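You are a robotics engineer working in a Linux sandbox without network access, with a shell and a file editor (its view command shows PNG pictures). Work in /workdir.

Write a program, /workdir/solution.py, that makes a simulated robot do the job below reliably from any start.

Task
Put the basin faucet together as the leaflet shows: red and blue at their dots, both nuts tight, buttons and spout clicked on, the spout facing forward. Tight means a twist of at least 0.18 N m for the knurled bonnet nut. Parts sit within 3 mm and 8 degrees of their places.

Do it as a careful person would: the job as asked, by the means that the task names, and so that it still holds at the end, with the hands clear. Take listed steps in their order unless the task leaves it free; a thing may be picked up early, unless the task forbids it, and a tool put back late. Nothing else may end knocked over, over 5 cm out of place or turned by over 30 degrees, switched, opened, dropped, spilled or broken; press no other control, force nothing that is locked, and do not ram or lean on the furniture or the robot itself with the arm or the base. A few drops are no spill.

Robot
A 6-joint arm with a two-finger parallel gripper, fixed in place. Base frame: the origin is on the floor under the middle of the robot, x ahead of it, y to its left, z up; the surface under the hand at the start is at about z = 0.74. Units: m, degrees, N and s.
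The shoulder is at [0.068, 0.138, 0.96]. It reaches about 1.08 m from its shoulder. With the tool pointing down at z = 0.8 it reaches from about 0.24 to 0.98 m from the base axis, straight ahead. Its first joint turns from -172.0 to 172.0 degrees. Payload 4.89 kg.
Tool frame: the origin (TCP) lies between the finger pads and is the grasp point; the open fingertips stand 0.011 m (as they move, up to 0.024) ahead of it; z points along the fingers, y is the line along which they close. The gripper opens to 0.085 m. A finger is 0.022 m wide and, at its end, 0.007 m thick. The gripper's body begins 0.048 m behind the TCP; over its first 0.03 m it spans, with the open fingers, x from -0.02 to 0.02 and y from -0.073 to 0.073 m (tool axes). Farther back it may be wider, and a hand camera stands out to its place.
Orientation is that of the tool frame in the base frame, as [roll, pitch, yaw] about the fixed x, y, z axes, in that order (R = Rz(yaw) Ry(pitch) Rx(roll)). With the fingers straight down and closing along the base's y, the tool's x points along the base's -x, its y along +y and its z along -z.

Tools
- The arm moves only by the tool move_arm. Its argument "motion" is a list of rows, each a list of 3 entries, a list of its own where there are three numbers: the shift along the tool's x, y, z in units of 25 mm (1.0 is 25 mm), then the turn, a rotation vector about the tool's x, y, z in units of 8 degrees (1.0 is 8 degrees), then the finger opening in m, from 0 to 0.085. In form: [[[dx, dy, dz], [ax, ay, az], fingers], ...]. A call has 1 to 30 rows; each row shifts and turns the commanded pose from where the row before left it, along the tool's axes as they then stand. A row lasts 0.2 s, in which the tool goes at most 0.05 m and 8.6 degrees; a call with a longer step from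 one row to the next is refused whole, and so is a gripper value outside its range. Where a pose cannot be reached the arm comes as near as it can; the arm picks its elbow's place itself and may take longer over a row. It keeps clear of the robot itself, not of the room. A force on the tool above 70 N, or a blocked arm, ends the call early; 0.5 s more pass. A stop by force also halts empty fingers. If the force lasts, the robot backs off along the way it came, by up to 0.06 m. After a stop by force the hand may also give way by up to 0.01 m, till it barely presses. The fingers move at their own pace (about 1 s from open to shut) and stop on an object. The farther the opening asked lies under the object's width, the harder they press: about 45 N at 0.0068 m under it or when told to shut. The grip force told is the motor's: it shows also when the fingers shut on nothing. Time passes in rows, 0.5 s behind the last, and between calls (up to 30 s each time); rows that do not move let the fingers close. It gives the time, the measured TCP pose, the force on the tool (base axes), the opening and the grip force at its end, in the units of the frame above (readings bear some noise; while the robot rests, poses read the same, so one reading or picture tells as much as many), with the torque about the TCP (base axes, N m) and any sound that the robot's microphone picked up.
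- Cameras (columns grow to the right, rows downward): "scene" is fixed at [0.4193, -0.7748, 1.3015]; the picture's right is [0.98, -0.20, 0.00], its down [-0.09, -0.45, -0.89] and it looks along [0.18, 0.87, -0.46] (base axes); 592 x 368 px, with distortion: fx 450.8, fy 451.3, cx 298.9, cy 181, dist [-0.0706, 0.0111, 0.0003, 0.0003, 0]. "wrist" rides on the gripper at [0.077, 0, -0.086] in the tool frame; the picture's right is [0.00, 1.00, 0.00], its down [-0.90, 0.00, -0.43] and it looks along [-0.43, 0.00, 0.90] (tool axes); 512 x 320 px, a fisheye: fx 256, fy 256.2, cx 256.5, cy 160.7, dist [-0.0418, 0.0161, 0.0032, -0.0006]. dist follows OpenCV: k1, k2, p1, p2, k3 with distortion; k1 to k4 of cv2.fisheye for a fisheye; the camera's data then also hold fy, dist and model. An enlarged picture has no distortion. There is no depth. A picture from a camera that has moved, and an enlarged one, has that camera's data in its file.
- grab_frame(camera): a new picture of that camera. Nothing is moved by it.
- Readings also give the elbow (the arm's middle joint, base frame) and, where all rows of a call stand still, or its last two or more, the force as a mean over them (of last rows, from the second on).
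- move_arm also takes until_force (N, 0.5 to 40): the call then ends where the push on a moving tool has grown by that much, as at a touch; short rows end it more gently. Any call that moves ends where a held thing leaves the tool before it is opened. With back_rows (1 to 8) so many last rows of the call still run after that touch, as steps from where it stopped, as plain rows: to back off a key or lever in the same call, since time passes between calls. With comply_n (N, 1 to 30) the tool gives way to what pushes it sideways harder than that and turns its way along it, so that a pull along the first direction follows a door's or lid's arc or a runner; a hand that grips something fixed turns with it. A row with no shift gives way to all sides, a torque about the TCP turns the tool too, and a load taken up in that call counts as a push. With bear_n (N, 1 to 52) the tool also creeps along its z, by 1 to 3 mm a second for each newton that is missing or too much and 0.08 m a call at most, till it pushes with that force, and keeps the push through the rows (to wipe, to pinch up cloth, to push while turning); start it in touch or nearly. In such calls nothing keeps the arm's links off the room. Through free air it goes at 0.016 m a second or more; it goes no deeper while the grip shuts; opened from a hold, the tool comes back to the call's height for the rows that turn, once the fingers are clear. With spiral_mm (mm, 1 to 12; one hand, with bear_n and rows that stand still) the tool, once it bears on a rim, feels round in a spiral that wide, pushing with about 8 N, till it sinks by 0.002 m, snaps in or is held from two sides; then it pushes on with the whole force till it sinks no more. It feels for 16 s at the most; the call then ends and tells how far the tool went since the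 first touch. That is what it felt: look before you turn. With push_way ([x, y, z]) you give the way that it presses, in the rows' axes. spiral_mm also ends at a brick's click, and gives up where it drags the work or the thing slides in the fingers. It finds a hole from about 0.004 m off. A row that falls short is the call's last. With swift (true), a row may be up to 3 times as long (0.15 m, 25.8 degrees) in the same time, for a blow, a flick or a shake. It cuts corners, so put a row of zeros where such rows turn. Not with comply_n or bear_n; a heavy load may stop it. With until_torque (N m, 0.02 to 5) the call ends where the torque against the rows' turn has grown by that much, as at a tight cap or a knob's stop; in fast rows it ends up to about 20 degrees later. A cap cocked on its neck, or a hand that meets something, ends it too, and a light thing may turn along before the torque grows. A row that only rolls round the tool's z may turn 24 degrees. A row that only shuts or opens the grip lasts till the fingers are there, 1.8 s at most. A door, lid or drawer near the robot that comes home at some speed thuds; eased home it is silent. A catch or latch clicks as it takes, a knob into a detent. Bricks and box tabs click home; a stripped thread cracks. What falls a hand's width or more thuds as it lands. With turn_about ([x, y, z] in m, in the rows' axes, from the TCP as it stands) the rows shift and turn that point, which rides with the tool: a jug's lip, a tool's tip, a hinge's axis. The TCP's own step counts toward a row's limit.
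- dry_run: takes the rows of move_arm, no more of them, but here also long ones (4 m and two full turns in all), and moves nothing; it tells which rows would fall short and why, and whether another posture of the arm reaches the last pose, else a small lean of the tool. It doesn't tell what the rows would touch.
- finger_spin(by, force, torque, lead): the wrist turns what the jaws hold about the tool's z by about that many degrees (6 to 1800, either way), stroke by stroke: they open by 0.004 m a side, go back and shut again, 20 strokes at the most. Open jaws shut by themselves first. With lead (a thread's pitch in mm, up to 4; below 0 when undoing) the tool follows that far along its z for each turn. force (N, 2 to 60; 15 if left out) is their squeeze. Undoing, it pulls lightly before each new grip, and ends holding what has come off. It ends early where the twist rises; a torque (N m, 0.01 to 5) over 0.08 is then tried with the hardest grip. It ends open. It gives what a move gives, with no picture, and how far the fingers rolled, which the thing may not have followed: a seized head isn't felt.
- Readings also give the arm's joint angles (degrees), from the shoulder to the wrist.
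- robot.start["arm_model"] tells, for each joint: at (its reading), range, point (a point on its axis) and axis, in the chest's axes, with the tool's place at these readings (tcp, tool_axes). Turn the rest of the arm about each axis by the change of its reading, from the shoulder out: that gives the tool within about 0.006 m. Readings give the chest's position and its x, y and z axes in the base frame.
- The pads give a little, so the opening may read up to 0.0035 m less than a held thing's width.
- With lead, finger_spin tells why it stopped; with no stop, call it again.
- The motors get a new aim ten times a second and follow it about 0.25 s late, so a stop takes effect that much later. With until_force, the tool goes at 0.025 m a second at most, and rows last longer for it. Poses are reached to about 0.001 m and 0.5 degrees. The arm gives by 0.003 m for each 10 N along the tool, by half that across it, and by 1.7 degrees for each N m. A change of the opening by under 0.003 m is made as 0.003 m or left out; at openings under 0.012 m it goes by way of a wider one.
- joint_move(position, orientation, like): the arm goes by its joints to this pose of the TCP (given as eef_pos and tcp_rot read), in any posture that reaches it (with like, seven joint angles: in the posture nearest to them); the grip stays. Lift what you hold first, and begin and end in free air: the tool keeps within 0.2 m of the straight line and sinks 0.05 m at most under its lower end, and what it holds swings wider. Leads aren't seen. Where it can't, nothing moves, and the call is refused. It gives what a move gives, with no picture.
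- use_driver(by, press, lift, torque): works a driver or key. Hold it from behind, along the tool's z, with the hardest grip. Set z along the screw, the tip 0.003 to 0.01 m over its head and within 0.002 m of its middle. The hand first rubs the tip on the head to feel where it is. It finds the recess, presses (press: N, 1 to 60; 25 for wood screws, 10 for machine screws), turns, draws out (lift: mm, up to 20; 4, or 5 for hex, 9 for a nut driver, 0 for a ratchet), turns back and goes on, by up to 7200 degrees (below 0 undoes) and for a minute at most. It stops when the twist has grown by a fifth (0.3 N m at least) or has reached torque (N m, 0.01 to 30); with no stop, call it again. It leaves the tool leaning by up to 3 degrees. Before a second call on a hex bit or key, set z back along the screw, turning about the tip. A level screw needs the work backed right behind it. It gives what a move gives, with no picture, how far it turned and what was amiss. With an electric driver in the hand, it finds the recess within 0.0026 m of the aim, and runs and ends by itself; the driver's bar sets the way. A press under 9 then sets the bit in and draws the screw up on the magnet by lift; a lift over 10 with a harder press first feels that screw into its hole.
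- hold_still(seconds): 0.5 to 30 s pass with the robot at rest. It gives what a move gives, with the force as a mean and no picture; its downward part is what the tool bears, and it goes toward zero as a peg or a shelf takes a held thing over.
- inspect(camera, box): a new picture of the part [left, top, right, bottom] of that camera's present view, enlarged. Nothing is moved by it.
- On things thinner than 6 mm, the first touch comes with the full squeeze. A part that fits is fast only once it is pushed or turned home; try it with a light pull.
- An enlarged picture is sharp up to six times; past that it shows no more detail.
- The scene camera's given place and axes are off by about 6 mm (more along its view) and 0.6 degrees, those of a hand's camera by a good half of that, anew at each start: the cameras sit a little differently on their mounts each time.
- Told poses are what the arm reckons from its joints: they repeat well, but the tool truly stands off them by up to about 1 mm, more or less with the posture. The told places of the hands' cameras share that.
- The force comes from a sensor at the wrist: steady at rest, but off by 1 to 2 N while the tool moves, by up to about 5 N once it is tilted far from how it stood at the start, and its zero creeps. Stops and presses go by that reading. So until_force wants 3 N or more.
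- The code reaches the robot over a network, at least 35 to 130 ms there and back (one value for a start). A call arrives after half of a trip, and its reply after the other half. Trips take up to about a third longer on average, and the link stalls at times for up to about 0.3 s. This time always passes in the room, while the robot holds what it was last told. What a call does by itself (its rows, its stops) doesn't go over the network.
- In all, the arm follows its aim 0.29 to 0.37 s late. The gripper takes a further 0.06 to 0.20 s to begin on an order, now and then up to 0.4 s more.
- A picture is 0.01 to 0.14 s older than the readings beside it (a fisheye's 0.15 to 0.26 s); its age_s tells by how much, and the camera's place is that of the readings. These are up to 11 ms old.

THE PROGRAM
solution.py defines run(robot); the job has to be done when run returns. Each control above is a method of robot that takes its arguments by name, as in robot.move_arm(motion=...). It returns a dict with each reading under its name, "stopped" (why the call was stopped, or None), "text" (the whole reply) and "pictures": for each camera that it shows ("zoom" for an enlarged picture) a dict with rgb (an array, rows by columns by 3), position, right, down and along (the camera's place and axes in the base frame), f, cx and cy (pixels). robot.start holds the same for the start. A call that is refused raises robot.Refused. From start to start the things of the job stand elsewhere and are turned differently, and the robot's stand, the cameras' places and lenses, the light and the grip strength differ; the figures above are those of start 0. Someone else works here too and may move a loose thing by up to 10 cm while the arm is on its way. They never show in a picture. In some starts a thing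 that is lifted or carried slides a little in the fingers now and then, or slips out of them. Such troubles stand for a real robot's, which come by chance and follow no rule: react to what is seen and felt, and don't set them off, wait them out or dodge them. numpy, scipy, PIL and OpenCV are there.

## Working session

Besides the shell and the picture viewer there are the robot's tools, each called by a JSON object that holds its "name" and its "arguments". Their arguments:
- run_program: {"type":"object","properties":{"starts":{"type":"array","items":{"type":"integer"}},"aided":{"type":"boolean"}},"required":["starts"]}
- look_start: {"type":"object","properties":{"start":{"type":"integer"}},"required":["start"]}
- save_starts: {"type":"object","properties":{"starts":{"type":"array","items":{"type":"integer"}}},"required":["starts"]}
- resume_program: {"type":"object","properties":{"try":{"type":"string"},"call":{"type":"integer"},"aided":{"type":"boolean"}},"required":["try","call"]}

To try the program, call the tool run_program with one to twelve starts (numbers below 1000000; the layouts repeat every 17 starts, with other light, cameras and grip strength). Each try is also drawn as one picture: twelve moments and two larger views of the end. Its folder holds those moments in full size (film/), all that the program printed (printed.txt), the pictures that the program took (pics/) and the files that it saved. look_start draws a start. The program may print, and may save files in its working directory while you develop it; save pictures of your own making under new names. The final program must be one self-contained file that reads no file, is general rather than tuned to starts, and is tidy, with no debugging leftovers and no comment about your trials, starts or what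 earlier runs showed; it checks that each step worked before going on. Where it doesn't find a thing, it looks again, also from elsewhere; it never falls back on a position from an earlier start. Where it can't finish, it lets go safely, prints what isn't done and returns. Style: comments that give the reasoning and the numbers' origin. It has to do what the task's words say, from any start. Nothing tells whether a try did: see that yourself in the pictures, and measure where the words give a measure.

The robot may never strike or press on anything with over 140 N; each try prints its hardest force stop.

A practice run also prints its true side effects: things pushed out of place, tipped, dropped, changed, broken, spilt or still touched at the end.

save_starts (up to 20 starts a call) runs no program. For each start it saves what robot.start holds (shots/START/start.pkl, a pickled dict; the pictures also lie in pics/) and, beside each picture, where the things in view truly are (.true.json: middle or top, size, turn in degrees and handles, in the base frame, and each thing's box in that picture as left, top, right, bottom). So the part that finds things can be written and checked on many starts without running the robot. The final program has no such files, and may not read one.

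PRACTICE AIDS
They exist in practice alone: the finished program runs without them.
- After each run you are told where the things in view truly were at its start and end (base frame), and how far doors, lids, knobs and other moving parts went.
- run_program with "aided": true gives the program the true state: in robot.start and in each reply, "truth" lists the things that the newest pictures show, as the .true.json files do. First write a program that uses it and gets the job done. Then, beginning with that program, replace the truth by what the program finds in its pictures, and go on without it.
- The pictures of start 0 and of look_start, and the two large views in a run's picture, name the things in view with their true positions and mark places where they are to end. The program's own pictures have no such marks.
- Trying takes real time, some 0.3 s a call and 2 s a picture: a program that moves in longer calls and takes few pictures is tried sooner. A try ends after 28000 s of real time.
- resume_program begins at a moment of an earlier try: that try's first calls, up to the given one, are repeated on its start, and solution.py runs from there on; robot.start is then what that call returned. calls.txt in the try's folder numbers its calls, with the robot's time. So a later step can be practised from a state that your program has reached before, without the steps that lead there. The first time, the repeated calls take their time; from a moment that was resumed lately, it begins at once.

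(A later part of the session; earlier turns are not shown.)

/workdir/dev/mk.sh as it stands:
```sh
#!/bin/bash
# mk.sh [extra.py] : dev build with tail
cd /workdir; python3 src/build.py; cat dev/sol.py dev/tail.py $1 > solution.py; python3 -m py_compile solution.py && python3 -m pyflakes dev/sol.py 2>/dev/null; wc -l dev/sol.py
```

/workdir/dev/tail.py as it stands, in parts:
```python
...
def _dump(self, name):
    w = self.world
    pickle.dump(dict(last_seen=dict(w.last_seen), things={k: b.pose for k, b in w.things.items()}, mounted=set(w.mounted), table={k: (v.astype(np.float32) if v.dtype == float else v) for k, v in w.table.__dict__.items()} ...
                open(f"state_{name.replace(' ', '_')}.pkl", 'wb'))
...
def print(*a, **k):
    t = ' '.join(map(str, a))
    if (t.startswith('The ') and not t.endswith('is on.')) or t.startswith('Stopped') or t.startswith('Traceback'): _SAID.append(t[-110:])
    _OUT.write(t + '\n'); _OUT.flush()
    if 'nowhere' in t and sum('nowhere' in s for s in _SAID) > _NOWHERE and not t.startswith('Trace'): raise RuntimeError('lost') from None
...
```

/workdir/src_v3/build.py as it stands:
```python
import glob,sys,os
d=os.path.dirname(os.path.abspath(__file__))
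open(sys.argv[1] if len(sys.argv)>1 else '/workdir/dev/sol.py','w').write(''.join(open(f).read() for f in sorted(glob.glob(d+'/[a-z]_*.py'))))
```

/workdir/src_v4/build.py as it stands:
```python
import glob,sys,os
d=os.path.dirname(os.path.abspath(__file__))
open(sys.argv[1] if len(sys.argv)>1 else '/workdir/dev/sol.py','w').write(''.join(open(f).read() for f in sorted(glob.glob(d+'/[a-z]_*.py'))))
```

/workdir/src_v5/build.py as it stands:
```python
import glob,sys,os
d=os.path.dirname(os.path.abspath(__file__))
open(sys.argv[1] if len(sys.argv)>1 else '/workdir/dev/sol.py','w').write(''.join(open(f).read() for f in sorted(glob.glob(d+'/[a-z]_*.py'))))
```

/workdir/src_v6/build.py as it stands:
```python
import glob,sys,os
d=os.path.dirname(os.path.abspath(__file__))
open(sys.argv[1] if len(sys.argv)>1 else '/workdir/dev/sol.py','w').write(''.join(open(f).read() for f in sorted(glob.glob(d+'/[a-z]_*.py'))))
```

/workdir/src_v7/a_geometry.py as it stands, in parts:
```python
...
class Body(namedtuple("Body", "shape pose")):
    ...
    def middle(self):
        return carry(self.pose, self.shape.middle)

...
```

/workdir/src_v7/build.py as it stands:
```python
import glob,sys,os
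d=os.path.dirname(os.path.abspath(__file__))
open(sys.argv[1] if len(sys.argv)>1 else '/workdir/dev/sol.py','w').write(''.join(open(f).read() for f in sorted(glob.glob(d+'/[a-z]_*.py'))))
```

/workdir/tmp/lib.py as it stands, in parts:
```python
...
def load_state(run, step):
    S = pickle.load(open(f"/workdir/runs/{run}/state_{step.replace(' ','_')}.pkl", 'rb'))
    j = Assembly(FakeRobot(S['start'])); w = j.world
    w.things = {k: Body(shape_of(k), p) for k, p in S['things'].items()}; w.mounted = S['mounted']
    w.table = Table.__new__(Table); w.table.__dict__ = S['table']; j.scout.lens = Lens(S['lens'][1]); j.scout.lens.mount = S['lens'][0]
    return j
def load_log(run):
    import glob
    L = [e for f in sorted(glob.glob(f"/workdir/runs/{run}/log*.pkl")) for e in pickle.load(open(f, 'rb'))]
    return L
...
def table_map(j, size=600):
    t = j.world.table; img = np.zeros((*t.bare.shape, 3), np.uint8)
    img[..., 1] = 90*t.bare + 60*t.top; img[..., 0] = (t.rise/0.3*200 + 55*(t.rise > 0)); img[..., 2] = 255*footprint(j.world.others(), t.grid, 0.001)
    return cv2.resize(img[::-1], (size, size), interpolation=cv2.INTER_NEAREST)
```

{"name": "run_program", "arguments": {"starts": [308,309,310,311,312,313,314,315,316,317,318,319]}}

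```text
start 308: the program ran to its end; ended at 1911 s after 779 calls; force stops 0; side effects: none; picture: runs/063_start308/film.png
truly, at the start (base frame, m): red valve cartridge middle [0.746, 0.441, 0.77], turned 50.0 degrees; chrome valve cover middle [0.095, 0.629, 0.76], turned -65.0 degrees; cross handle middle [0.193, 0.44, 0.748], turned -142.0 degrees; blue valve cartridge middle [0.347, 0.767, 0.77], turned 100.0 degrees; chrome valve cover middle [0.604, 0.535, 0.76], turned -89.0 degrees; cross handle middle [0.705, 0.237, 0.748], turned -93.0 degrees; black spout seal middle [0.609, 0.274, 0.744], turned 139.0 degrees; drain lift rod middle [0.262, 0.671, 0.793], turned -25.0 degrees; knurled bonnet nut middle [0.071, 0.443, 0.748], turned 78.0 degrees; red index button middle [0.248, 0.546, 0.746], turned 127.0 degrees; knurled bonnet nut middle [0.678, 0.489, 0.748], turned -30.0 degrees; blue index button middle [0.534, 0.526, 0.746], turned -132.0 degrees; faucet spout middle [0.366, 0.614, 0.76], turned -26.0 degrees; spout rest middle [0.338, 0.635, 0.768], turned -25.0 degrees
truly, at the end (base frame, m): chrome valve cover middle [0.352, 0.478, 0.79], turned -77.0 degrees; cross handle middle [0.353, 0.478, 0.821], turned 167.0 degrees; chrome valve cover middle [0.548, 0.43, 0.79], turned -103.0 degrees; cross handle middle [0.547, 0.43, 0.821], turned -104.0 degrees; black spout seal middle [0.449, 0.449, 0.779], turned 152.0 degrees; drain lift rod middle [0.456, 0.48, 0.813], turned -73.0 degrees; red index button middle [0.353, 0.477, 0.835], turned 114.0 degrees; blue index button middle [0.547, 0.431, 0.835], turned -126.0 degrees; faucet spout middle [0.437, 0.401, 0.835], turned -14.0 degrees; spout rest middle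 [0.338, 0.635, 0.768], turned -25.0 degrees
The hot cartridge: it slipped out of the fingers.
The hot cartridge: it slipped out of the fingers.
The hot cartridge is on.
The cold cartridge is on.
The hot nut is on.
The cold nut is on.
The hot cover is on.
The cold cover is on.
The hot handle is on.
The cold handle is on.
The hot button is on.
The cold button is on.
The seal is on.
The spout is on.
The lift rod is on.

start 309: the program ran to its end; ended at 1030 s after 414 calls; force stops 0; side effects: none; picture: runs/063_start309/film.png
truly, at the start (base frame, m): red valve cartridge middle [0.745, 0.754, 0.77], turned -76.0 degrees; chrome valve cover middle [0.156, 0.887, 0.76], turned -6.0 degrees; cross handle middle [-0.045, 0.652, 0.748], turned 48.0 degrees; blue valve cartridge middle [0.075, 0.678, 0.77], turned -164.0 degrees; chrome valve cover middle [0.77, 0.561, 0.76], turned 124.0 degrees; cross handle middle [0.613, 0.856, 0.748], turned -131.0 degrees; black spout seal middle [0.301, 0.546, 0.744], turned 60.0 degrees; drain lift rod middle [0.343, 0.863, 0.793], turned -20.0 degrees; knurled bonnet nut middle [0.154, 0.496, 0.748], turned 156.0 degrees; red index button middle [0.183, 0.668, 0.746], turned 133.0 degrees; knurled bonnet nut middle [0.625, 0.493, 0.748], turned 72.0 degrees; blue index button middle [0.678, 0.657, 0.746], turned -66.0 degrees; faucet spout middle [0.465, 0.803, 0.779], turned -98.0 degrees
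truly, at the end (base frame, m): red valve cartridge middle [0.349, 0.682, 0.805], turned -95.0 degrees; chrome valve cover middle [0.549, 0.665, 0.79], turned -42.0 degrees; cross handle middle [-0.045, 0.652, 0.748], turned 48.0 degrees; blue valve cartridge middle [0.548, 0.665, 0.805], turned 175.0 degrees; chrome valve cover middle [0.349, 0.682, 0.79], turned 150.0 degrees; cross handle middle [0.613, 0.856, 0.748], turned -131.0 degrees; black spout seal middle [0.301, 0.546, 0.744], turned 60.0 degrees; drain lift rod middle [0.343, 0.863, 0.793], turned -20.0 degrees; red index button middle [0.183, 0.668, 0.746], turned 133.0 degrees; blue index button middle [0.678, 0.657, 0.746], turned -66.0 degrees; faucet spout middle [0.465, 0.803, 0.779], turned -98.0 degrees; spout rest middle [0.422, 0.834, 0.768], turned -20.0 degrees; leaflet middle [0.575, 1.035, 0.873], turned -4.0 degrees
The hot cartridge is on.
The cold cartridge is on.
The hot nut is on.
The cold nut is on.
The hot cover is on.
The cold cover: it is no longer where it was seen.
The cold cover is on.
The hot handle: there is no way to take hold of it.
The hot handle: there is no way to take hold of it.
The hot handle: there is no way to take hold of it.
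The hot handle: there is no way to take hold of it.
The hot handle: there is no way to take hold of it.
The hot handle: there is no way to take hold of it.
The hot handle: there is no way to take hold of it.
The hot handle: there is no way to take hold of it.
Stopped: the hot handle could not be put on. Not done: spout, lift rod, hot button, cold button, seal, hot handle, cold handle

start 310: the program ran to its end; ended at 1606 s after 660 calls; force stops 0; side effects: none; picture: runs/063_start310/film.png
truly, at the start (base frame, m): red valve cartridge middle [0.496, 0.501, 0.77], turned 60.0 degrees; chrome valve cover middle [0.181, 0.815, 0.76], turned 171.0 degrees; cross handle middle [0.293, 0.869, 0.748], turned -156.0 degrees; blue valve cartridge middle [0.358, 0.574, 0.77], turned -76.0 degrees; chrome valve cover middle [0.852, 0.625, 0.76], turned 35.0 degrees; cross handle middle [0.941, 0.414, 0.748], turned -77.0 degrees; black spout seal middle [0.643, 0.461, 0.744], turned 43.0 degrees; drain lift rod middle [0.525, 0.687, 0.793], turned -15.0 degrees; knurled bonnet nut middle [0.343, 0.488, 0.748], turned -1.0 degrees; red index button middle [0.46, 0.768, 0.746], turned -146.0 degrees; knurled bonnet nut middle [0.858, 0.45, 0.748], turned 89.0 degrees; blue index button middle [0.815, 0.5, 0.746], turned -84.0 degrees; faucet spout middle [0.601, 0.749, 0.76], turned 45.0 degrees; spout rest middle [0.606, 0.665, 0.768], turned -15.0 degrees
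truly, at the end (base frame, m): chrome valve cover middle [0.689, 0.547, 0.79], turned 124.0 degrees; cross handle middle [0.69, 0.547, 0.821], turned 166.0 degrees; chrome valve cover middle [0.496, 0.596, 0.79], turned 46.0 degrees; cross handle middle [0.496, 0.596, 0.821], turned -104.0 degrees; black spout seal middle [0.591, 0.566, 0.779], turned 61.0 degrees; drain lift rod middle [0.598, 0.599, 0.813], turned -74.0 degrees; red index button middle [0.496, 0.597, 0.835], turned -160.0 degrees; blue index button middle [0.689, 0.548, 0.835], turned -67.0 degrees; faucet spout middle [0.579, 0.519, 0.835], turned -14.0 degrees; spout rest middle [0.606, 0.665, 0.768], turned -15.0 degrees
The hot cartridge is on.
The cold cartridge is on.
The hot nut is on.
The cold nut is on.
The hot cover is on.
The cold cover is on.
The hot handle is on.
The cold handle is on.
The hot button is on.
The cold button is on.
The seal is on.
The spout is on.
The lift rod is on.

start 311: the program ran to its end; ended at 1834 s after 755 calls; force stops 0; side effects: none; picture: runs/063_start311/film.png
truly, at the start (base frame, m): red valve cartridge middle [0.918, 0.282, 0.77], turned -149.0 degrees; chrome valve cover middle [0.444, 0.539, 0.76], turned 67.0 degrees; cross handle middle [0.65, 0.619, 0.748], turned -123.0 degrees; blue valve cartridge middle [0.464, 0.643, 0.77], turned 105.0 degrees; chrome valve cover middle [0.907, 0.082, 0.76], turned 160.0 degrees; cross handle middle [0.785, 0.076, 0.748], turned -70.0 degrees; black spout seal middle [0.831, 0.299, 0.744], turned 72.0 degrees; drain lift rod middle [0.654, 0.474, 0.793], turned -41.0 degrees; knurled bonnet nut middle [0.424, 0.37, 0.748], turned -158.0 degrees; red index button middle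 [0.505, 0.45, 0.746], turned 41.0 degrees; knurled bonnet nut middle [0.957, -0.017, 0.748], turned -143.0 degrees; blue index button middle [1.101, 0.163, 0.746], turned 21.0 degrees; faucet spout middle [0.681, 0.434, 0.761], turned 172.0 degrees
truly, at the end (base frame, m): chrome valve cover middle [0.667, 0.298, 0.79], turned 29.0 degrees; cross handle middle [0.668, 0.298, 0.821], turned -128.0 degrees; chrome valve cover middle [0.824, 0.173, 0.79], turned 155.0 degrees; cross handle middle [0.824, 0.173, 0.821], turned -39.0 degrees; black spout seal middle [0.742, 0.231, 0.779], turned 65.0 degrees; drain lift rod middle [0.763, 0.255, 0.813], turned -69.0 degrees; red index button middle [0.667, 0.298, 0.835], turned -10.0 degrees; blue index button middle [0.824, 0.173, 0.835], turned 12.0 degrees; faucet spout middle [0.711, 0.193, 0.835], turned -38.0 degrees; spout rest middle [0.717, 0.417, 0.768], turned -41.0 degrees; leaflet middle [1.026, 0.437, 0.873], turned -30.0 degrees
The hot cartridge is on.
The cold cartridge is on.
The hot nut is on.
The cold nut: the fingers did not close on it.
The cold nut is on.
The hot cover is on.
The cold cover is on.
The hot handle is on.
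The cold handle is on.
The hot button is on.
The cold button is on.
The seal is on.
The spout: the fingers did not close on it.
The spout: it slipped out of the fingers.
The spout is on.
The lift rod is on.

start 312: the program ran to its end; ended at 1717 s after 688 calls; force stops 0; side effects: none; picture: runs/063_start312/film.png
truly, at the start (base frame, m): red valve cartridge middle [0.282, 0.588, 0.77], turned -33.0 degrees; chrome valve cover middle [0.118, 0.458, 0.76], turned -55.0 degrees; cross handle middle [-0.105, 0.472, 0.748], turned -57.0 degrees; blue valve cartridge middle [0.093, 0.537, 0.77], turned -156.0 degrees; chrome valve cover middle [0.456, 0.506, 0.76], turned -142.0 degrees; cross handle middle [0.556, 0.827, 0.748], turned -169.0 degrees; black spout seal middle [0.291, 0.786, 0.744], turned 127.0 degrees; drain lift rod middle [0.066, 0.853, 0.793], turned -2.0 degrees; knurled bonnet nut middle [-0.016, 0.67, 0.748], turned -13.0 degrees; red index button middle [0.003, 0.778, 0.746], turned 2.0 degrees; knurled bonnet nut middle [0.589, 0.621, 0.748], turned -134.0 degrees; blue index button middle [0.498, 0.772, 0.746], turned -123.0 degrees; faucet spout middle [0.119, 0.838, 0.764], turned -3.0 degrees
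truly, at the end (base frame, m): chrome valve cover middle [0.375, 0.669, 0.79], turned -84.0 degrees; cross handle middle [0.376, 0.669, 0.821], turned -86.0 degrees; chrome valve cover middle [0.176, 0.662, 0.79], turned -115.0 degrees; cross handle middle [0.175, 0.662, 0.821], turned -178.0 degrees; black spout seal middle [0.276, 0.66, 0.779], turned 75.0 degrees; drain lift rod middle [0.273, 0.692, 0.813], turned -60.0 degrees; red index button middle [0.175, 0.662, 0.835], turned -26.0 degrees; blue index button middle [0.376, 0.669, 0.835], turned -120.0 degrees; faucet spout middle [0.278, 0.611, 0.835], turned 3.0 degrees; spout rest middle [0.15, 0.855, 0.768], turned 1.0 degrees
The hot cartridge is on.
The cold cartridge is on.
The hot nut is on.
The cold nut is on.
The hot cover is on.
The cold cover is on.
The hot handle: it is no longer where it was seen.
The hot handle is on.
The cold handle: it slipped out of the fingers.
The cold handle is on.
The hot button is on.
The cold button is on.
The seal is on.
The spout is on.
The lift rod is on.

start 313: the program ran to its end; ended at 1749 s after 717 calls; force stops 0; side effects: none; picture: runs/063_start313/film.png
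truly, at the start (base frame, m): red valve cartridge middle [0.831, 0.28, 0.77], turned 151.0 degrees; chrome valve cover middle [0.167, 0.562, 0.76], turned 113.0 degrees; cross handle middle [0.395, 0.731, 0.748], turned -45.0 degrees; blue valve cartridge middle [0.413, 0.584, 0.77], turned -140.0 degrees; chrome valve cover middle [0.809, 0.16, 0.76], turned 43.0 degrees; cross handle middle [0.732, 0.469, 0.748], turned -40.0 degrees; black spout seal middle [0.881, 0.327, 0.744], turned 98.0 degrees; drain lift rod middle [0.506, 0.62, 0.793], turned -17.0 degrees; knurled bonnet nut middle [0.385, 0.523, 0.748], turned 30.0 degrees; red index button middle [0.463, 0.532, 0.746], turned 126.0 degrees; knurled bonnet nut middle [0.942, 0.391, 0.748], turned 57.0 degrees; blue index button middle [0.829, 0.394, 0.746], turned -141.0 degrees; faucet spout middle [0.66, 0.55, 0.753], turned -44.0 degrees
truly, at the end (base frame, m): chrome valve cover middle [0.715, 0.348, 0.79], turned 51.0 degrees; cross handle middle [0.715, 0.348, 0.821], turned -122.0 degrees; chrome valve cover middle [0.545, 0.453, 0.79], turned 73.0 degrees; cross handle middle [0.545, 0.452, 0.821], turned -32.0 degrees; black spout seal middle [0.628, 0.395, 0.779], turned 131.0 degrees; drain lift rod middle [0.645, 0.425, 0.813], turned -91.0 degrees; red index button middle [0.546, 0.452, 0.835], turned 124.0 degrees; blue index button middle [0.716, 0.348, 0.835], turned -143.0 degrees; faucet spout middle [0.601, 0.354, 0.835], turned -32.0 degrees; spout rest middle [0.586, 0.596, 0.768], turned -17.0 degrees
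The hot cartridge is on.
The cold cartridge is on.
The hot nut: it slipped out of the fingers.
The hot nut is on.
The cold nut: it slipped out of the fingers.
The cold nut is on.
The hot cover is on.
The cold cover is on.
The hot handle is on.
The cold handle is on.
The hot button is on.
The cold button is on.
The seal is on.
The spout is on.
The lift rod is on.

start 314: the program ran to its end; ended at 1797 s after 719 calls; force stops 0; side effects: none; picture: runs/063_start314/film.png
truly, at the start (base frame, m): red valve cartridge middle [0.511, 0.659, 0.77], turned -120.0 degrees; chrome valve cover middle [0.147, 0.669, 0.76], turned -174.0 degrees; cross handle middle [0.185, 0.832, 0.748], turned 28.0 degrees; blue valve cartridge middle [0.15, 0.604, 0.77], turned -75.0 degrees; chrome valve cover middle [0.609, 0.436, 0.76], turned 71.0 degrees; cross handle middle [0.73, 0.672, 0.748], turned -9.0 degrees; black spout seal middle [0.558, 0.736, 0.744], turned -165.0 degrees; drain lift rod middle [0.248, 0.743, 0.793], turned 1.0 degrees; knurled bonnet nut middle [0.127, 0.393, 0.748], turned -39.0 degrees; red index button middle [0.223, 0.506, 0.746], turned -76.0 degrees; knurled bonnet nut middle [0.68, 0.578, 0.748], turned -96.0 degrees; blue index button middle [0.635, 0.684, 0.746], turned -12.0 degrees; faucet spout middle [0.36, 0.694, 0.76], turned -78.0 degrees
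truly, at the end (base frame, m): chrome valve cover middle [0.349, 0.594, 0.79], turned -88.0 degrees; cross handle middle [0.349, 0.595, 0.821], turned 1.0 degrees; chrome valve cover middle [0.549, 0.595, 0.79], turned 105.0 degrees; cross handle middle [0.55, 0.597, 0.821], turned 0.0 degrees; black spout seal middle [0.45, 0.589, 0.779], turned -164.0 degrees; drain lift rod middle [0.449, 0.623, 0.813], turned -59.0 degrees; red index button middle [0.349, 0.594, 0.835], turned -75.0 degrees; blue index button middle [0.55, 0.596, 0.835], turned -11.0 degrees; faucet spout middle [0.45, 0.54, 0.835], turned 1.0 degrees; spout rest middle [0.333, 0.744, 0.768], turned 1.0 degrees; leaflet middle [0.528, 0.92, 0.873], turned -2.0 degrees
The hot cartridge is on.
The cold cartridge is on.
The hot nut is on.
The cold nut is on.
The hot cover: it slipped out of the fingers.
The hot cover is on.
The cold cover is on.
The hot handle is on.
The cold handle is on.
The hot button is on.
The cold button is on.
The seal is on.
The spout is on.
The lift rod is on.

start 315: the program ran to its end; ended at 1658 s after 674 calls; force stops 0; side effects: none; picture: runs/063_start315/film.png
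truly, at the start (base frame, m): red valve cartridge middle [0.284, 0.563, 0.77], turned -164.0 degrees; chrome valve cover middle [-0.06, 0.652, 0.76], turned -138.0 degrees; cross handle middle [-0.037, 0.897, 0.748], turned 157.0 degrees; blue valve cartridge middle [0.08, 0.625, 0.77], turned 141.0 degrees; chrome valve cover middle [0.638, 0.775, 0.76], turned 37.0 degrees; cross handle middle [0.528, 0.574, 0.748], turned 142.0 degrees; black spout seal middle [0.059, 0.735, 0.744], turned -149.0 degrees; drain lift rod middle [0.05, 0.803, 0.793], turned 7.0 degrees; knurled bonnet nut middle [-0.045, 0.543, 0.748], turned 24.0 degrees; red index button middle [0.119, 0.723, 0.746], turned 32.0 degrees; knurled bonnet nut middle [0.594, 0.672, 0.748], turned -96.0 degrees; blue index button middle [0.536, 0.794, 0.746], turned 100.0 degrees; faucet spout middle [0.232, 0.804, 0.759], turned -20.0 degrees
truly, at the end (base frame, m): chrome valve cover middle [0.365, 0.69, 0.79], turned -158.0 degrees; cross handle middle [0.167, 0.666, 0.821], turned 97.0 degrees; chrome valve cover middle [0.167, 0.666, 0.79], turned 75.0 degrees; cross handle middle [0.365, 0.69, 0.821], turned -173.0 degrees; black spout seal middle [0.267, 0.673, 0.779], turned -171.0 degrees; drain lift rod middle [0.262, 0.704, 0.813], turned -23.0 degrees; red index button middle [0.166, 0.666, 0.835], turned 39.0 degrees; blue index button middle [0.365, 0.69, 0.835], turned 106.0 degrees; faucet spout middle [0.273, 0.624, 0.835], turned 7.0 degrees; spout rest middle [0.134, 0.813, 0.768], turned 7.0 degrees
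The hot cartridge is on.
The cold cartridge is on.
The hot nut is on.
The cold nut is on.
The hot cover is on.
The cold cover is on.
The hot handle is on.
The cold handle is on.
The hot button is on.
The cold button is on.
The seal is on.
The spout is on.
The lift rod is on.

start 316: the program ran to its end; ended at 1604 s after 627 calls; force stops 0; side effects: none; picture: runs/063_start316/film.png
truly, at the start (base frame, m): red valve cartridge middle [0.272, 0.477, 0.77], turned 15.0 degrees; chrome valve cover middle [-0.236, 0.678, 0.76], turned -47.0 degrees; cross handle middle [0.022, 0.417, 0.748], turned 27.0 degrees; blue valve cartridge middle [0.311, 0.58, 0.77], turned 58.0 degrees; chrome valve cover middle [0.613, 0.834, 0.76], turned 9.0 degrees; cross handle middle [0.312, 0.725, 0.748], turned -83.0 degrees; black spout seal middle [0.406, 0.494, 0.744], turned -82.0 degrees; drain lift rod middle [0.007, 0.773, 0.793], turned 15.0 degrees; knurled bonnet nut middle [-0.141, 0.582, 0.748], turned -18.0 degrees; red index button middle [0.014, 0.589, 0.746], turned -3.0 degrees; knurled bonnet nut middle [0.598, 0.6, 0.748], turned 82.0 degrees; blue index button middle [0.45, 0.552, 0.746], turned -12.0 degrees; faucet spout middle [0.099, 0.717, 0.753], turned 98.0 degrees; spout rest middle [0.088, 0.794, 0.768], turned 15.0 degrees
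truly, at the end (base frame, m): chrome valve cover middle [0.324, 0.642, 0.79], turned -95.0 degrees; cross handle middle [0.323, 0.642, 0.821], turned 12.0 degrees; chrome valve cover middle [0.128, 0.603, 0.79], turned 51.0 degrees; cross handle middle [0.128, 0.603, 0.821], turned -80.0 degrees; black spout seal middle [0.227, 0.617, 0.779], turned -91.0 degrees; drain lift rod middle [0.218, 0.649, 0.813], turned -19.0 degrees; red index button middle [0.127, 0.603, 0.835], turned -21.0 degrees; blue index button middle [0.324, 0.642, 0.835], turned 0.0 degrees; faucet spout middle [0.236, 0.569, 0.835], turned 11.0 degrees; spout rest middle [0.088, 0.794, 0.768], turned 15.0 degrees; leaflet middle [0.256, 0.995, 0.873], turned 13.0 degrees
The hot cartridge is on.
The cold cartridge is on.
The hot nut is on.
The cold nut is on.
The hot cover is on.
The cold cover is on.
The hot handle is on.
The cold handle is on.
The hot button is on.
The cold button is on.
The seal is on.
The spout is on.
The lift rod is on.

start 317: the program ran to its end; ended at 1591 s after 627 calls; force stops 0; side effects: none; picture: runs/063_start317/film.png
truly, at the start (base frame, m): red valve cartridge middle [0.609, 0.511, 0.77], turned 6.0 degrees; chrome valve cover middle [-0.078, 0.658, 0.76], turned 100.0 degrees; cross handle middle [-0.147, 0.559, 0.748], turned 92.0 degrees; blue valve cartridge middle [0.039, 0.677, 0.77], turned 106.0 degrees; chrome valve cover middle [0.756, 0.693, 0.76], turned 6.0 degrees; cross handle middle [0.607, 0.712, 0.748], turned 70.0 degrees; black spout seal middle [0.459, 0.855, 0.744], turned 80.0 degrees; drain lift rod middle [0.084, 0.846, 0.793], turned -3.0 degrees; knurled bonnet nut middle [0.121, 0.611,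 0.748], turned 59.0 degrees; red index button middle [0.088, 0.767, 0.746], turned 1.0 degrees; knurled bonnet nut middle [0.546, 0.578, 0.748], turned 132.0 degrees; blue index button middle [0.491, 0.772, 0.746], turned -138.0 degrees; faucet spout middle [0.062, 0.936, 0.753], turned -109.0 degrees
truly, at the end (base frame, m): chrome valve cover middle [0.441, 0.694, 0.79], turned 72.0 degrees; cross handle middle [0.442, 0.694, 0.821], turned 92.0 degrees; chrome valve cover middle [0.24, 0.686, 0.79], turned 38.0 degrees; cross handle middle [0.242, 0.686, 0.821], turned 93.0 degrees; black spout seal middle [0.341, 0.684, 0.779], turned 52.0 degrees; drain lift rod middle [0.338, 0.717, 0.813], turned -57.0 degrees; red index button middle [0.241, 0.686, 0.835], turned -26.0 degrees; blue index button middle [0.441, 0.694, 0.835], turned -136.0 degrees; faucet spout middle [0.343, 0.635, 0.835], turned 2.0 degrees; spout rest middle [0.169, 0.842, 0.768], turned -3.0 degrees
The hot cartridge is on.
The cold cartridge is on.
The hot nut is on.
The cold nut is on.
The hot cover is on.
The cold cover is on.
The hot handle is on.
The cold handle is on.
The hot button is on.
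The cold button is on.
The seal is on.
The spout is on.
The lift rod is on.

start 318: the program ran to its end; ended at 1632 s after 645 calls; force stops 0; side effects: none; picture: runs/063_start318/film.png
truly, at the start (base frame, m): red valve cartridge middle [0.53, 0.654, 0.77], turned -174.0 degrees; chrome valve cover middle [0.048, 0.485, 0.76], turned -62.0 degrees; cross handle middle [0.072, 0.617, 0.748], turned 165.0 degrees; blue valve cartridge middle [0.193, 0.549, 0.77], turned -105.0 degrees; chrome valve cover middle [0.63, 0.69, 0.76], turned -134.0 degrees; cross handle middle [0.723, 0.679, 0.748], turned -143.0 degrees; black spout seal middle [0.645, 0.388, 0.744], turned -7.0 degrees; drain lift rod middle [0.216, 0.714, 0.793], turned 7.0 degrees; knurled bonnet nut middle [0.188, 0.435, 0.748], turned -150.0 degrees; red index button middle [0.198, 0.491, 0.746], turned 149.0 degrees; knurled bonnet nut middle [0.808, 0.546, 0.748], turned 164.0 degrees; blue index button middle [0.643, 0.535, 0.746], turned -4.0 degrees; faucet spout middle [0.262, 0.666, 0.796], turned 30.0 degrees
truly, at the end (base frame, m): chrome valve cover middle [0.33, 0.546, 0.79], turned -100.0 degrees; cross handle middle [0.33, 0.546, 0.821], turned 172.0 degrees; chrome valve cover middle [0.528, 0.518, 0.79], turned -142.0 degrees; cross handle middle [0.528, 0.519, 0.821], turned -96.0 degrees; black spout seal middle [0.429, 0.526, 0.779], turned 13.0 degrees; drain lift rod middle [0.431, 0.56, 0.813], turned -38.0 degrees; red index button middle [0.33, 0.546, 0.835], turned 141.0 degrees; blue index button middle [0.528, 0.519, 0.835], turned -12.0 degrees; faucet spout middle [0.421, 0.478, 0.835], turned -8.0 degrees; spout rest middle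 [0.301, 0.723, 0.768], turned 6.0 degrees; leaflet middle [0.545, 0.899, 0.873], turned -7.0 degrees
The hot cartridge is on.
The cold cartridge is on.
The hot nut is on.
The cold nut is on.
The hot cover is on.
The cold cover is on.
The hot handle is on.
The cold handle is on.
The hot button is on.
The cold button is on.
The seal is on.
The spout is on.
The lift rod is on.

start 319: the program ran to its end; ended at 1609 s after 653 calls; force stops 0; side effects: none; picture: runs/063_start319/film.png
truly, at the start (base frame, m): red valve cartridge middle [0.557, 0.372, 0.77], turned 71.0 degrees; chrome valve cover middle [-0.058, 0.61, 0.76], turned 91.0 degrees; cross handle middle [0.064, 0.765, 0.748], turned -97.0 degrees; blue valve cartridge middle [0.358, 0.405, 0.77], turned 134.0 degrees; chrome valve cover middle [0.835, 0.579, 0.76], turned 167.0 degrees; cross handle middle [0.702, 0.246, 0.748], turned 64.0 degrees; black spout seal middle [0.789, 0.475, 0.744], turned -74.0 degrees; drain lift rod middle [0.243, 0.66, 0.793], turned -4.0 degrees; knurled bonnet nut middle [0.224, 0.361, 0.748], turned -160.0 degrees; red index button middle [0.274, 0.75, 0.746], turned 11.0 degrees; knurled bonnet nut middle [0.72, 0.384, 0.748], turned 125.0 degrees; blue index button middle [0.587, 0.643, 0.746], turned 132.0 degrees; faucet spout middle [0.341, 0.678, 0.776], turned 158.0 degrees
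truly, at the end (base frame, m): chrome valve cover middle [0.306, 0.524, 0.79], turned 55.0 degrees; cross handle middle [0.306, 0.524, 0.821], turned -102.0 degrees; chrome valve cover middle [0.502, 0.485, 0.79], turned -174.0 degrees; cross handle middle [0.502, 0.485, 0.821], turned 79.0 degrees; black spout seal middle [0.403, 0.499, 0.779], turned -86.0 degrees; drain lift rod middle [0.409, 0.531, 0.813], turned -131.0 degrees; red index button middle [0.306, 0.524, 0.835], turned 0.0 degrees; blue index button middle [0.502, 0.485, 0.835], turned 121.0 degrees; faucet spout middle [0.393, 0.451, 0.835], turned -11.0 degrees; spout rest middle [0.327, 0.654, 0.768], turned -4.0 degrees
The hot cartridge is on.
The cold cartridge is on.
The hot nut: it is no longer where it was seen.
The hot nut is on.
The cold nut is on.
The hot cover is on.
The cold cover is on.
The hot handle is on.
The cold handle is on.
The hot button is on.
The cold button is on.
The seal is on.
The spout is on.
The lift rod is on.
```

```bash
cd /workdir; cp solution.py final_063.py; cp -r src src_v8; ls runs/063_start309 runs/063_start309/pics | head -20; ls runs/063_start309/pics | wc -l; tail -60 runs/063_start309/calls.txt | cut -c1-200; df -h /workdir | tail -1
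```

```text
runs/063_start309:
calls.txt
film
film.png
pics
printed.txt
solution.py

runs/063_start309/pics:
000_scene.json
000_scene.png
000_wrist.json
000_wrist.png
003_zoom.json
003_zoom.png
007_zoom.json
007_zoom.png
010_zoom.json
010_zoom.png
014_zoom.json
222
355 908.2 s move_arm
356 909.5 s move_arm
357 912.8 s move_arm
358 916.9 s move_arm
359 917.9 s hold_still
360 917.9 s inspect
361 921.8 s move_arm
362 922.8 s hold_still
363 922.9 s inspect
364 926.3 s move_arm
365 927.3 s hold_still
366 927.4 s inspect
367 933.3 s move_arm
368 934.3 s hold_still
369 934.4 s inspect
370 939.0 s move_arm
371 940.0 s hold_still
372 940.1 s inspect
373 946.0 s move_arm
374 947.0 s hold_still
375 947.1 s inspect
376 951.7 s move_arm
377 952.8 s hold_still
378 952.8 s inspect
379 958.8 s move_arm
380 959.8 s hold_still
381 959.9 s inspect
382 964.5 s move_arm
383 965.5 s hold_still
384 965.6 s inspect
385 971.5 s move_arm
386 972.6 s hold_still
387 972.6 s inspect
388 977.3 s move_arm
389 978.3 s hold_still
390 978.4 s inspect
391 984.4 s move_arm
392 985.4 s hold_still
393 985.5 s inspect
394 990.1 s move_arm
395 991.1 s hold_still
396 991.2 s inspect
397 997.1 s move_arm
398 998.2 s hold_still
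399 998.2 s inspect
400 1002.9 s move_arm
401 1003.9 s hold_still
402 1004.0 s inspect
403 1010.0 s move_arm
404 1011.0 s hold_still
405 1011.1 s inspect
406 1015.7 s move_arm
407 1016.8 s hold_still
408 1016.8 s inspect
409 1022.7 s move_arm
410 1023.8 s hold_still
411 1023.8 s inspect
412 1028.4 s move_arm
413 1029.5 s hold_still
414 1029.5 s inspect
/dev/vda        252G   14G   68G  18% /
```

View /workdir/runs/063_start309/film.png

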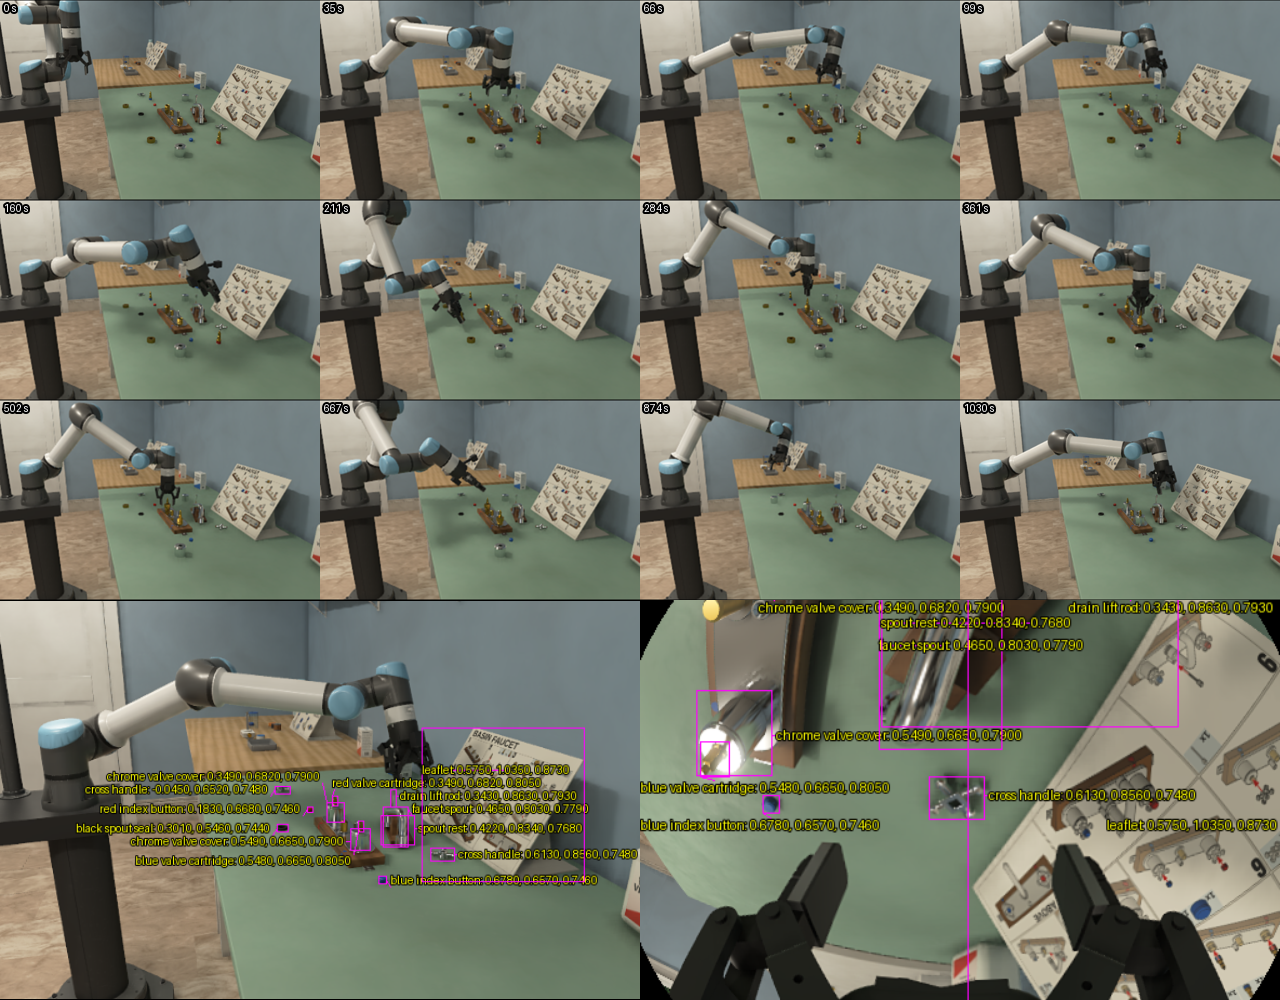

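```bash
cd /workdir; cat > tmp/x.py <<'E'
def _HOOK(j): _dump(j, 'open')
E
dev/mk.sh tmp/x.py; cat tmp/lib.py
```

```text
2081 dev/sol.py
import sys, pickle, os, subprocess
os.environ.get('NB') or subprocess.run(['python3','/workdir/src/build.py'])
exec(open('/workdir/dev/sol.py').read())
np.set_printoptions(precision=2, suppress=True, linewidth=200)
def shape_of(n): return {'base': BASE, 'rest': REST}.get(n) or KIT[n]
class FakeRobot:
    def __init__(s, start): s.start = start
    class Refused(Exception): pass
def load_state(run, step):
    S = pickle.load(open(f"/workdir/runs/{run}/state_{step.replace(' ','_')}.pkl", 'rb'))
    j = Assembly(FakeRobot(S['start'])); w = j.world
    w.things = {k: Body(shape_of(k), p) for k, p in S['things'].items()}; w.mounted = S['mounted']
    w.table = Table.__new__(Table); w.table.__dict__ = S['table']; j.scout.lens = Lens(S['lens'][1]); j.scout.lens.mount = S['lens'][0]
    return j
def load_log(run):
    import glob
    L = [e for f in sorted(glob.glob(f"/workdir/runs/{run}/log*.pkl")) for e in pickle.load(open(f, 'rb'))]
    return L
def view_of(e, lens=None):
    if lens is None:
        lens = Lens(e['lens'][1]); lens.mount = e['lens'][0]
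    return View(dict(e, rgb=cv2.imdecode(e['rgb'], 1)), lens, e['tool'], e['w'])
def things_of(e): return {k: Body(shape_of(k), p) for k, p in e['things'].items()}
def drawn(e, bodies=(), v=None, colour=(255,0,255), size=400):
    img = cv2.imdecode(e['rgb'], 1).copy(); v = v or view_of(e)
    for b in bodies:
        p = edge_samples(v, b, [], 1e-3)[0]
        for x, y in v.pixels(p): cv2.circle(img, (int(round(x)), int(round(y))), 0, colour, -1)
    return cv2.resize(img, (size, size), interpolation=cv2.INTER_AREA)
def sheet(imgs, cols=4, out='/workdir/tmp/m.png'):
    imgs = list(imgs); imgs += [imgs[0]*0]*(-len(imgs) % cols)
    cv2.imwrite(out, np.vstack([np.hstack(imgs[i:i+cols]) for i in range(0, len(imgs), cols)])[..., ::-1])
def table_map(j, size=600):
    t = j.world.table; img = np.zeros((*t.bare.shape, 3), np.uint8)
    img[..., 1] = 90*t.bare + 60*t.top; img[..., 0] = (t.rise/0.3*200 + 55*(t.rise > 0)); img[..., 2] = 255*footprint(j.world.others(), t.grid, 0.001)
    return cv2.resize(img[::-1], (size, size), interpolation=cv2.INTER_NEAREST)
```

{"name": "run_program", "arguments": {"starts": [309], "aided": true}}

```text
start 309: the program ran to its end; ended at 169 s after 88 calls; force stops 0; side effects: none; picture: runs/064_start309/film.png
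truly, at the start (base frame, m): red valve cartridge middle [0.745, 0.754, 0.77], turned -76.0 degrees; chrome valve cover middle [0.156, 0.887, 0.76], turned -6.0 degrees; cross handle middle [-0.045, 0.652, 0.748], turned 48.0 degrees; blue valve cartridge middle [0.075, 0.678, 0.77], turned -164.0 degrees; chrome valve cover middle [0.77, 0.561, 0.76], turned 124.0 degrees; cross handle middle [0.613, 0.856, 0.748], turned -131.0 degrees; black spout seal middle [0.301, 0.546, 0.744], turned 60.0 degrees; drain lift rod middle [0.343, 0.863, 0.793], turned -20.0 degrees; knurled bonnet nut middle [0.154, 0.496, 0.748], turned 156.0 degrees; red index button middle [0.183, 0.668, 0.746], turned 133.0 degrees; knurled bonnet nut middle [0.625, 0.493, 0.748], turned 72.0 degrees; blue index button middle [0.678, 0.657, 0.746], turned -66.0 degrees; faucet spout middle [0.465, 0.803, 0.779], turned -98.0 degrees
truly, at the end (base frame, m): red valve cartridge middle [0.745, 0.754, 0.77], turned -76.0 degrees; chrome valve cover middle [0.156, 0.887, 0.76], turned -6.0 degrees; cross handle middle [-0.045, 0.652, 0.748], turned 48.0 degrees; blue valve cartridge middle [0.075, 0.678, 0.77], turned -164.0 degrees; chrome valve cover middle [0.77, 0.561, 0.76], turned 124.0 degrees; cross handle middle [0.613, 0.856, 0.748], turned -131.0 degrees; black spout seal middle [0.301, 0.546, 0.744], turned 60.0 degrees; drain lift rod middle [0.343, 0.863, 0.793], turned -20.0 degrees; knurled bonnet nut middle [0.154, 0.496, 0.748], turned 156.0 degrees; red index button middle [0.183, 0.668, 0.746], turned 133.0 degrees; knurled bonnet nut middle [0.625, 0.493, 0.748], turned 72.0 degrees; blue index button middle [0.678, 0.657, 0.746], turned -66.0 degrees; faucet spout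 middle [0.465, 0.803, 0.779], turned -98.0 degrees; spout rest middle [0.422, 0.834, 0.768], turned -20.0 degrees; leaflet middle [0.575, 1.035, 0.873], turned -4.0 degrees

END mounted 0 t 168.7 calls 88 pics 29 cpu 148
```

```bash
cd /workdir; cat runs/064_start309/trace.txt | cut -c1-190; cat > tmp/a.py <<'E'
exec(open('/workdir/tmp/lib.py').read())
j = load_state('064_start309','open')
L = load_log('064_start309')
print({k: b.middle() for k,b in j.world.things.items()})
lens=j.scout.lens
ims=[table_map(j,800)]
cv2.imwrite('/workdir/tmp/m.png', ims[0][...,::-1])
E
python3 tmp/a.py
```

```text
  21.3 #18 p6  base_guess: -> (0.763,<base [452.22 671.56  30.  ] up1.00 yaw-3>) 
  64.2 #40 p13 find_base: ->  [448.95 673.49  -4.77] mount [ 2.9   0.89 -1.06 -3.89  6.51  1.95]
  88.3 #55 p18 search:rest -> 0.664 <rest [423.73 836.18  27.6 ] up1.00 yaw-19 err[ 1.7  2.2 -0.4]>
 113.8 #70 p23 search:lift rod,0.6,inf -> 0.701 <rod [344.4  862.97  52.69] up1.00 yaw-19 err[ 1.4 -0.  -0.3]>
 113.8 #70 p23 search:hot cover,0.6,inf -> 0.722 <cover [770.58 562.45  20.1 ] up1.00 yaw0 err[0.6 1.4 0.1]>
 113.8 #70 p23 search:cold cover,0.6,inf -> 0.7 <cover [157.13 887.85  20.1 ] up1.00 yaw-0 err[1.1 0.8 0.1]>
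 113.8 #70 p23 search:hot nut,0.6,inf -> 0.69 <nut [626.3  493.95   7.7 ] up1.00 yaw0 err[ 1.3  0.9 -0.3]>
 113.8 #70 p23 search:cold nut,0.6,inf -> 0.667 <nut [154.39 496.15   7.7 ] up1.00 yaw-0 err[ 0.4  0.2 -0.3]>
 113.8 #70 p23 search:hot cartridge,0.6,inf -> 0.514 
 113.8 #70 p23 search:cold cartridge,0.6,inf -> 0.542 
 113.8 #70 p23 search:hot button,0.6,inf -> 0.654 <button [184.32 669.16   5.4 ] up1.00 yaw0 err[ 1.3  1.2 -0.6]>
 113.8 #70 p23 search:cold button,0.6,inf -> 0.716 <button [679.5  657.96   5.4 ] up1.00 yaw-0 err[ 1.5  1.  -0.6]>
 113.8 #70 p23 search:seal,0.6,inf -> 0.674 <seal [301.14 545.34   4.  ] up1.00 yaw-0 err[ 0.1 -0.7 -0. ]>
 113.8 #70 p23 search:hot handle,0.6,inf -> 0.705 <handle [613.31 857.79   7.7 ] up1.00 yaw48 err[ 0.3  1.8 -0.3]>
 113.8 #70 p23 search:cold handle,0.6,inf -> 0.702 <handle [-44.4  653.11   7.7 ] up1.00 yaw48 err[ 0.6  1.1 -0.3]>
 113.8 #70 p23  find_spout: -> (0.483,<spout [464.26 831.69  39.86] up0.68 yaw6 err[ 0.7 26.8  2.6]>) 
 113.8 #70 p23 search:spout,0.31,inf -> 0.483 <spout [464.26 831.69  39.86] up0.68 yaw6 err[ 0.7 26.8  2.6]>
 113.8 #70 p23 search:hot cartridge,0.31,inf -> 0.514 <cartridge [749.67 758.87  30.  ] up1.00 yaw49 err[ 4.7  4.9 -0. ]>
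 113.8 #70 p23 search:cold cartridge,0.31,inf -> 0.542 <cartridge [ 76.19 678.85  30.  ] up1.00 yaw24 err[ 1.2  0.9 -0. ]>
 168.7 #88 p29  find_spout: -> (0.465,<spout [470.5  836.88  39.41] up0.65 yaw174 err[ 4.1 31.9  2.1]>) 
 168.7 #88 p29 confirm:spout -> True <spout [470.5  836.88  39.41] up0.65 yaw174 err[ 4.1 31.9  2.1]>
{'base': array([0.45, 0.67, 0.77]), 'rest': array([0.42, 0.84, 0.77]), 'lift rod': array([0.34, 0.86, 0.79]), 'hot cover': array([0.77, 0.56, 0.76]), 'cold cover': array([0.16, 0.89, 0.76]), 'hot nut': array([0.63, 0.49, 0.75]), 'cold nut': array([0.15, 0.5 , 0.75]), 'hot button': array([0.18, 0.67, 0.75]), 'cold button': array([0.68, 0.66, 0.75]), 'seal': array([0.3 , 0.55, 0.74]), 'hot handle': array([0.61, 0.86, 0.75]), 'cold handle': array([-0.04,  0.65,  0.75]), 'spout': array([0.47, 0.84, 0.78]), 'hot cartridge': array([0.75, 0.76, 0.77]), 'cold cartridge': array([0.08, 0.68, 0.77])}
```

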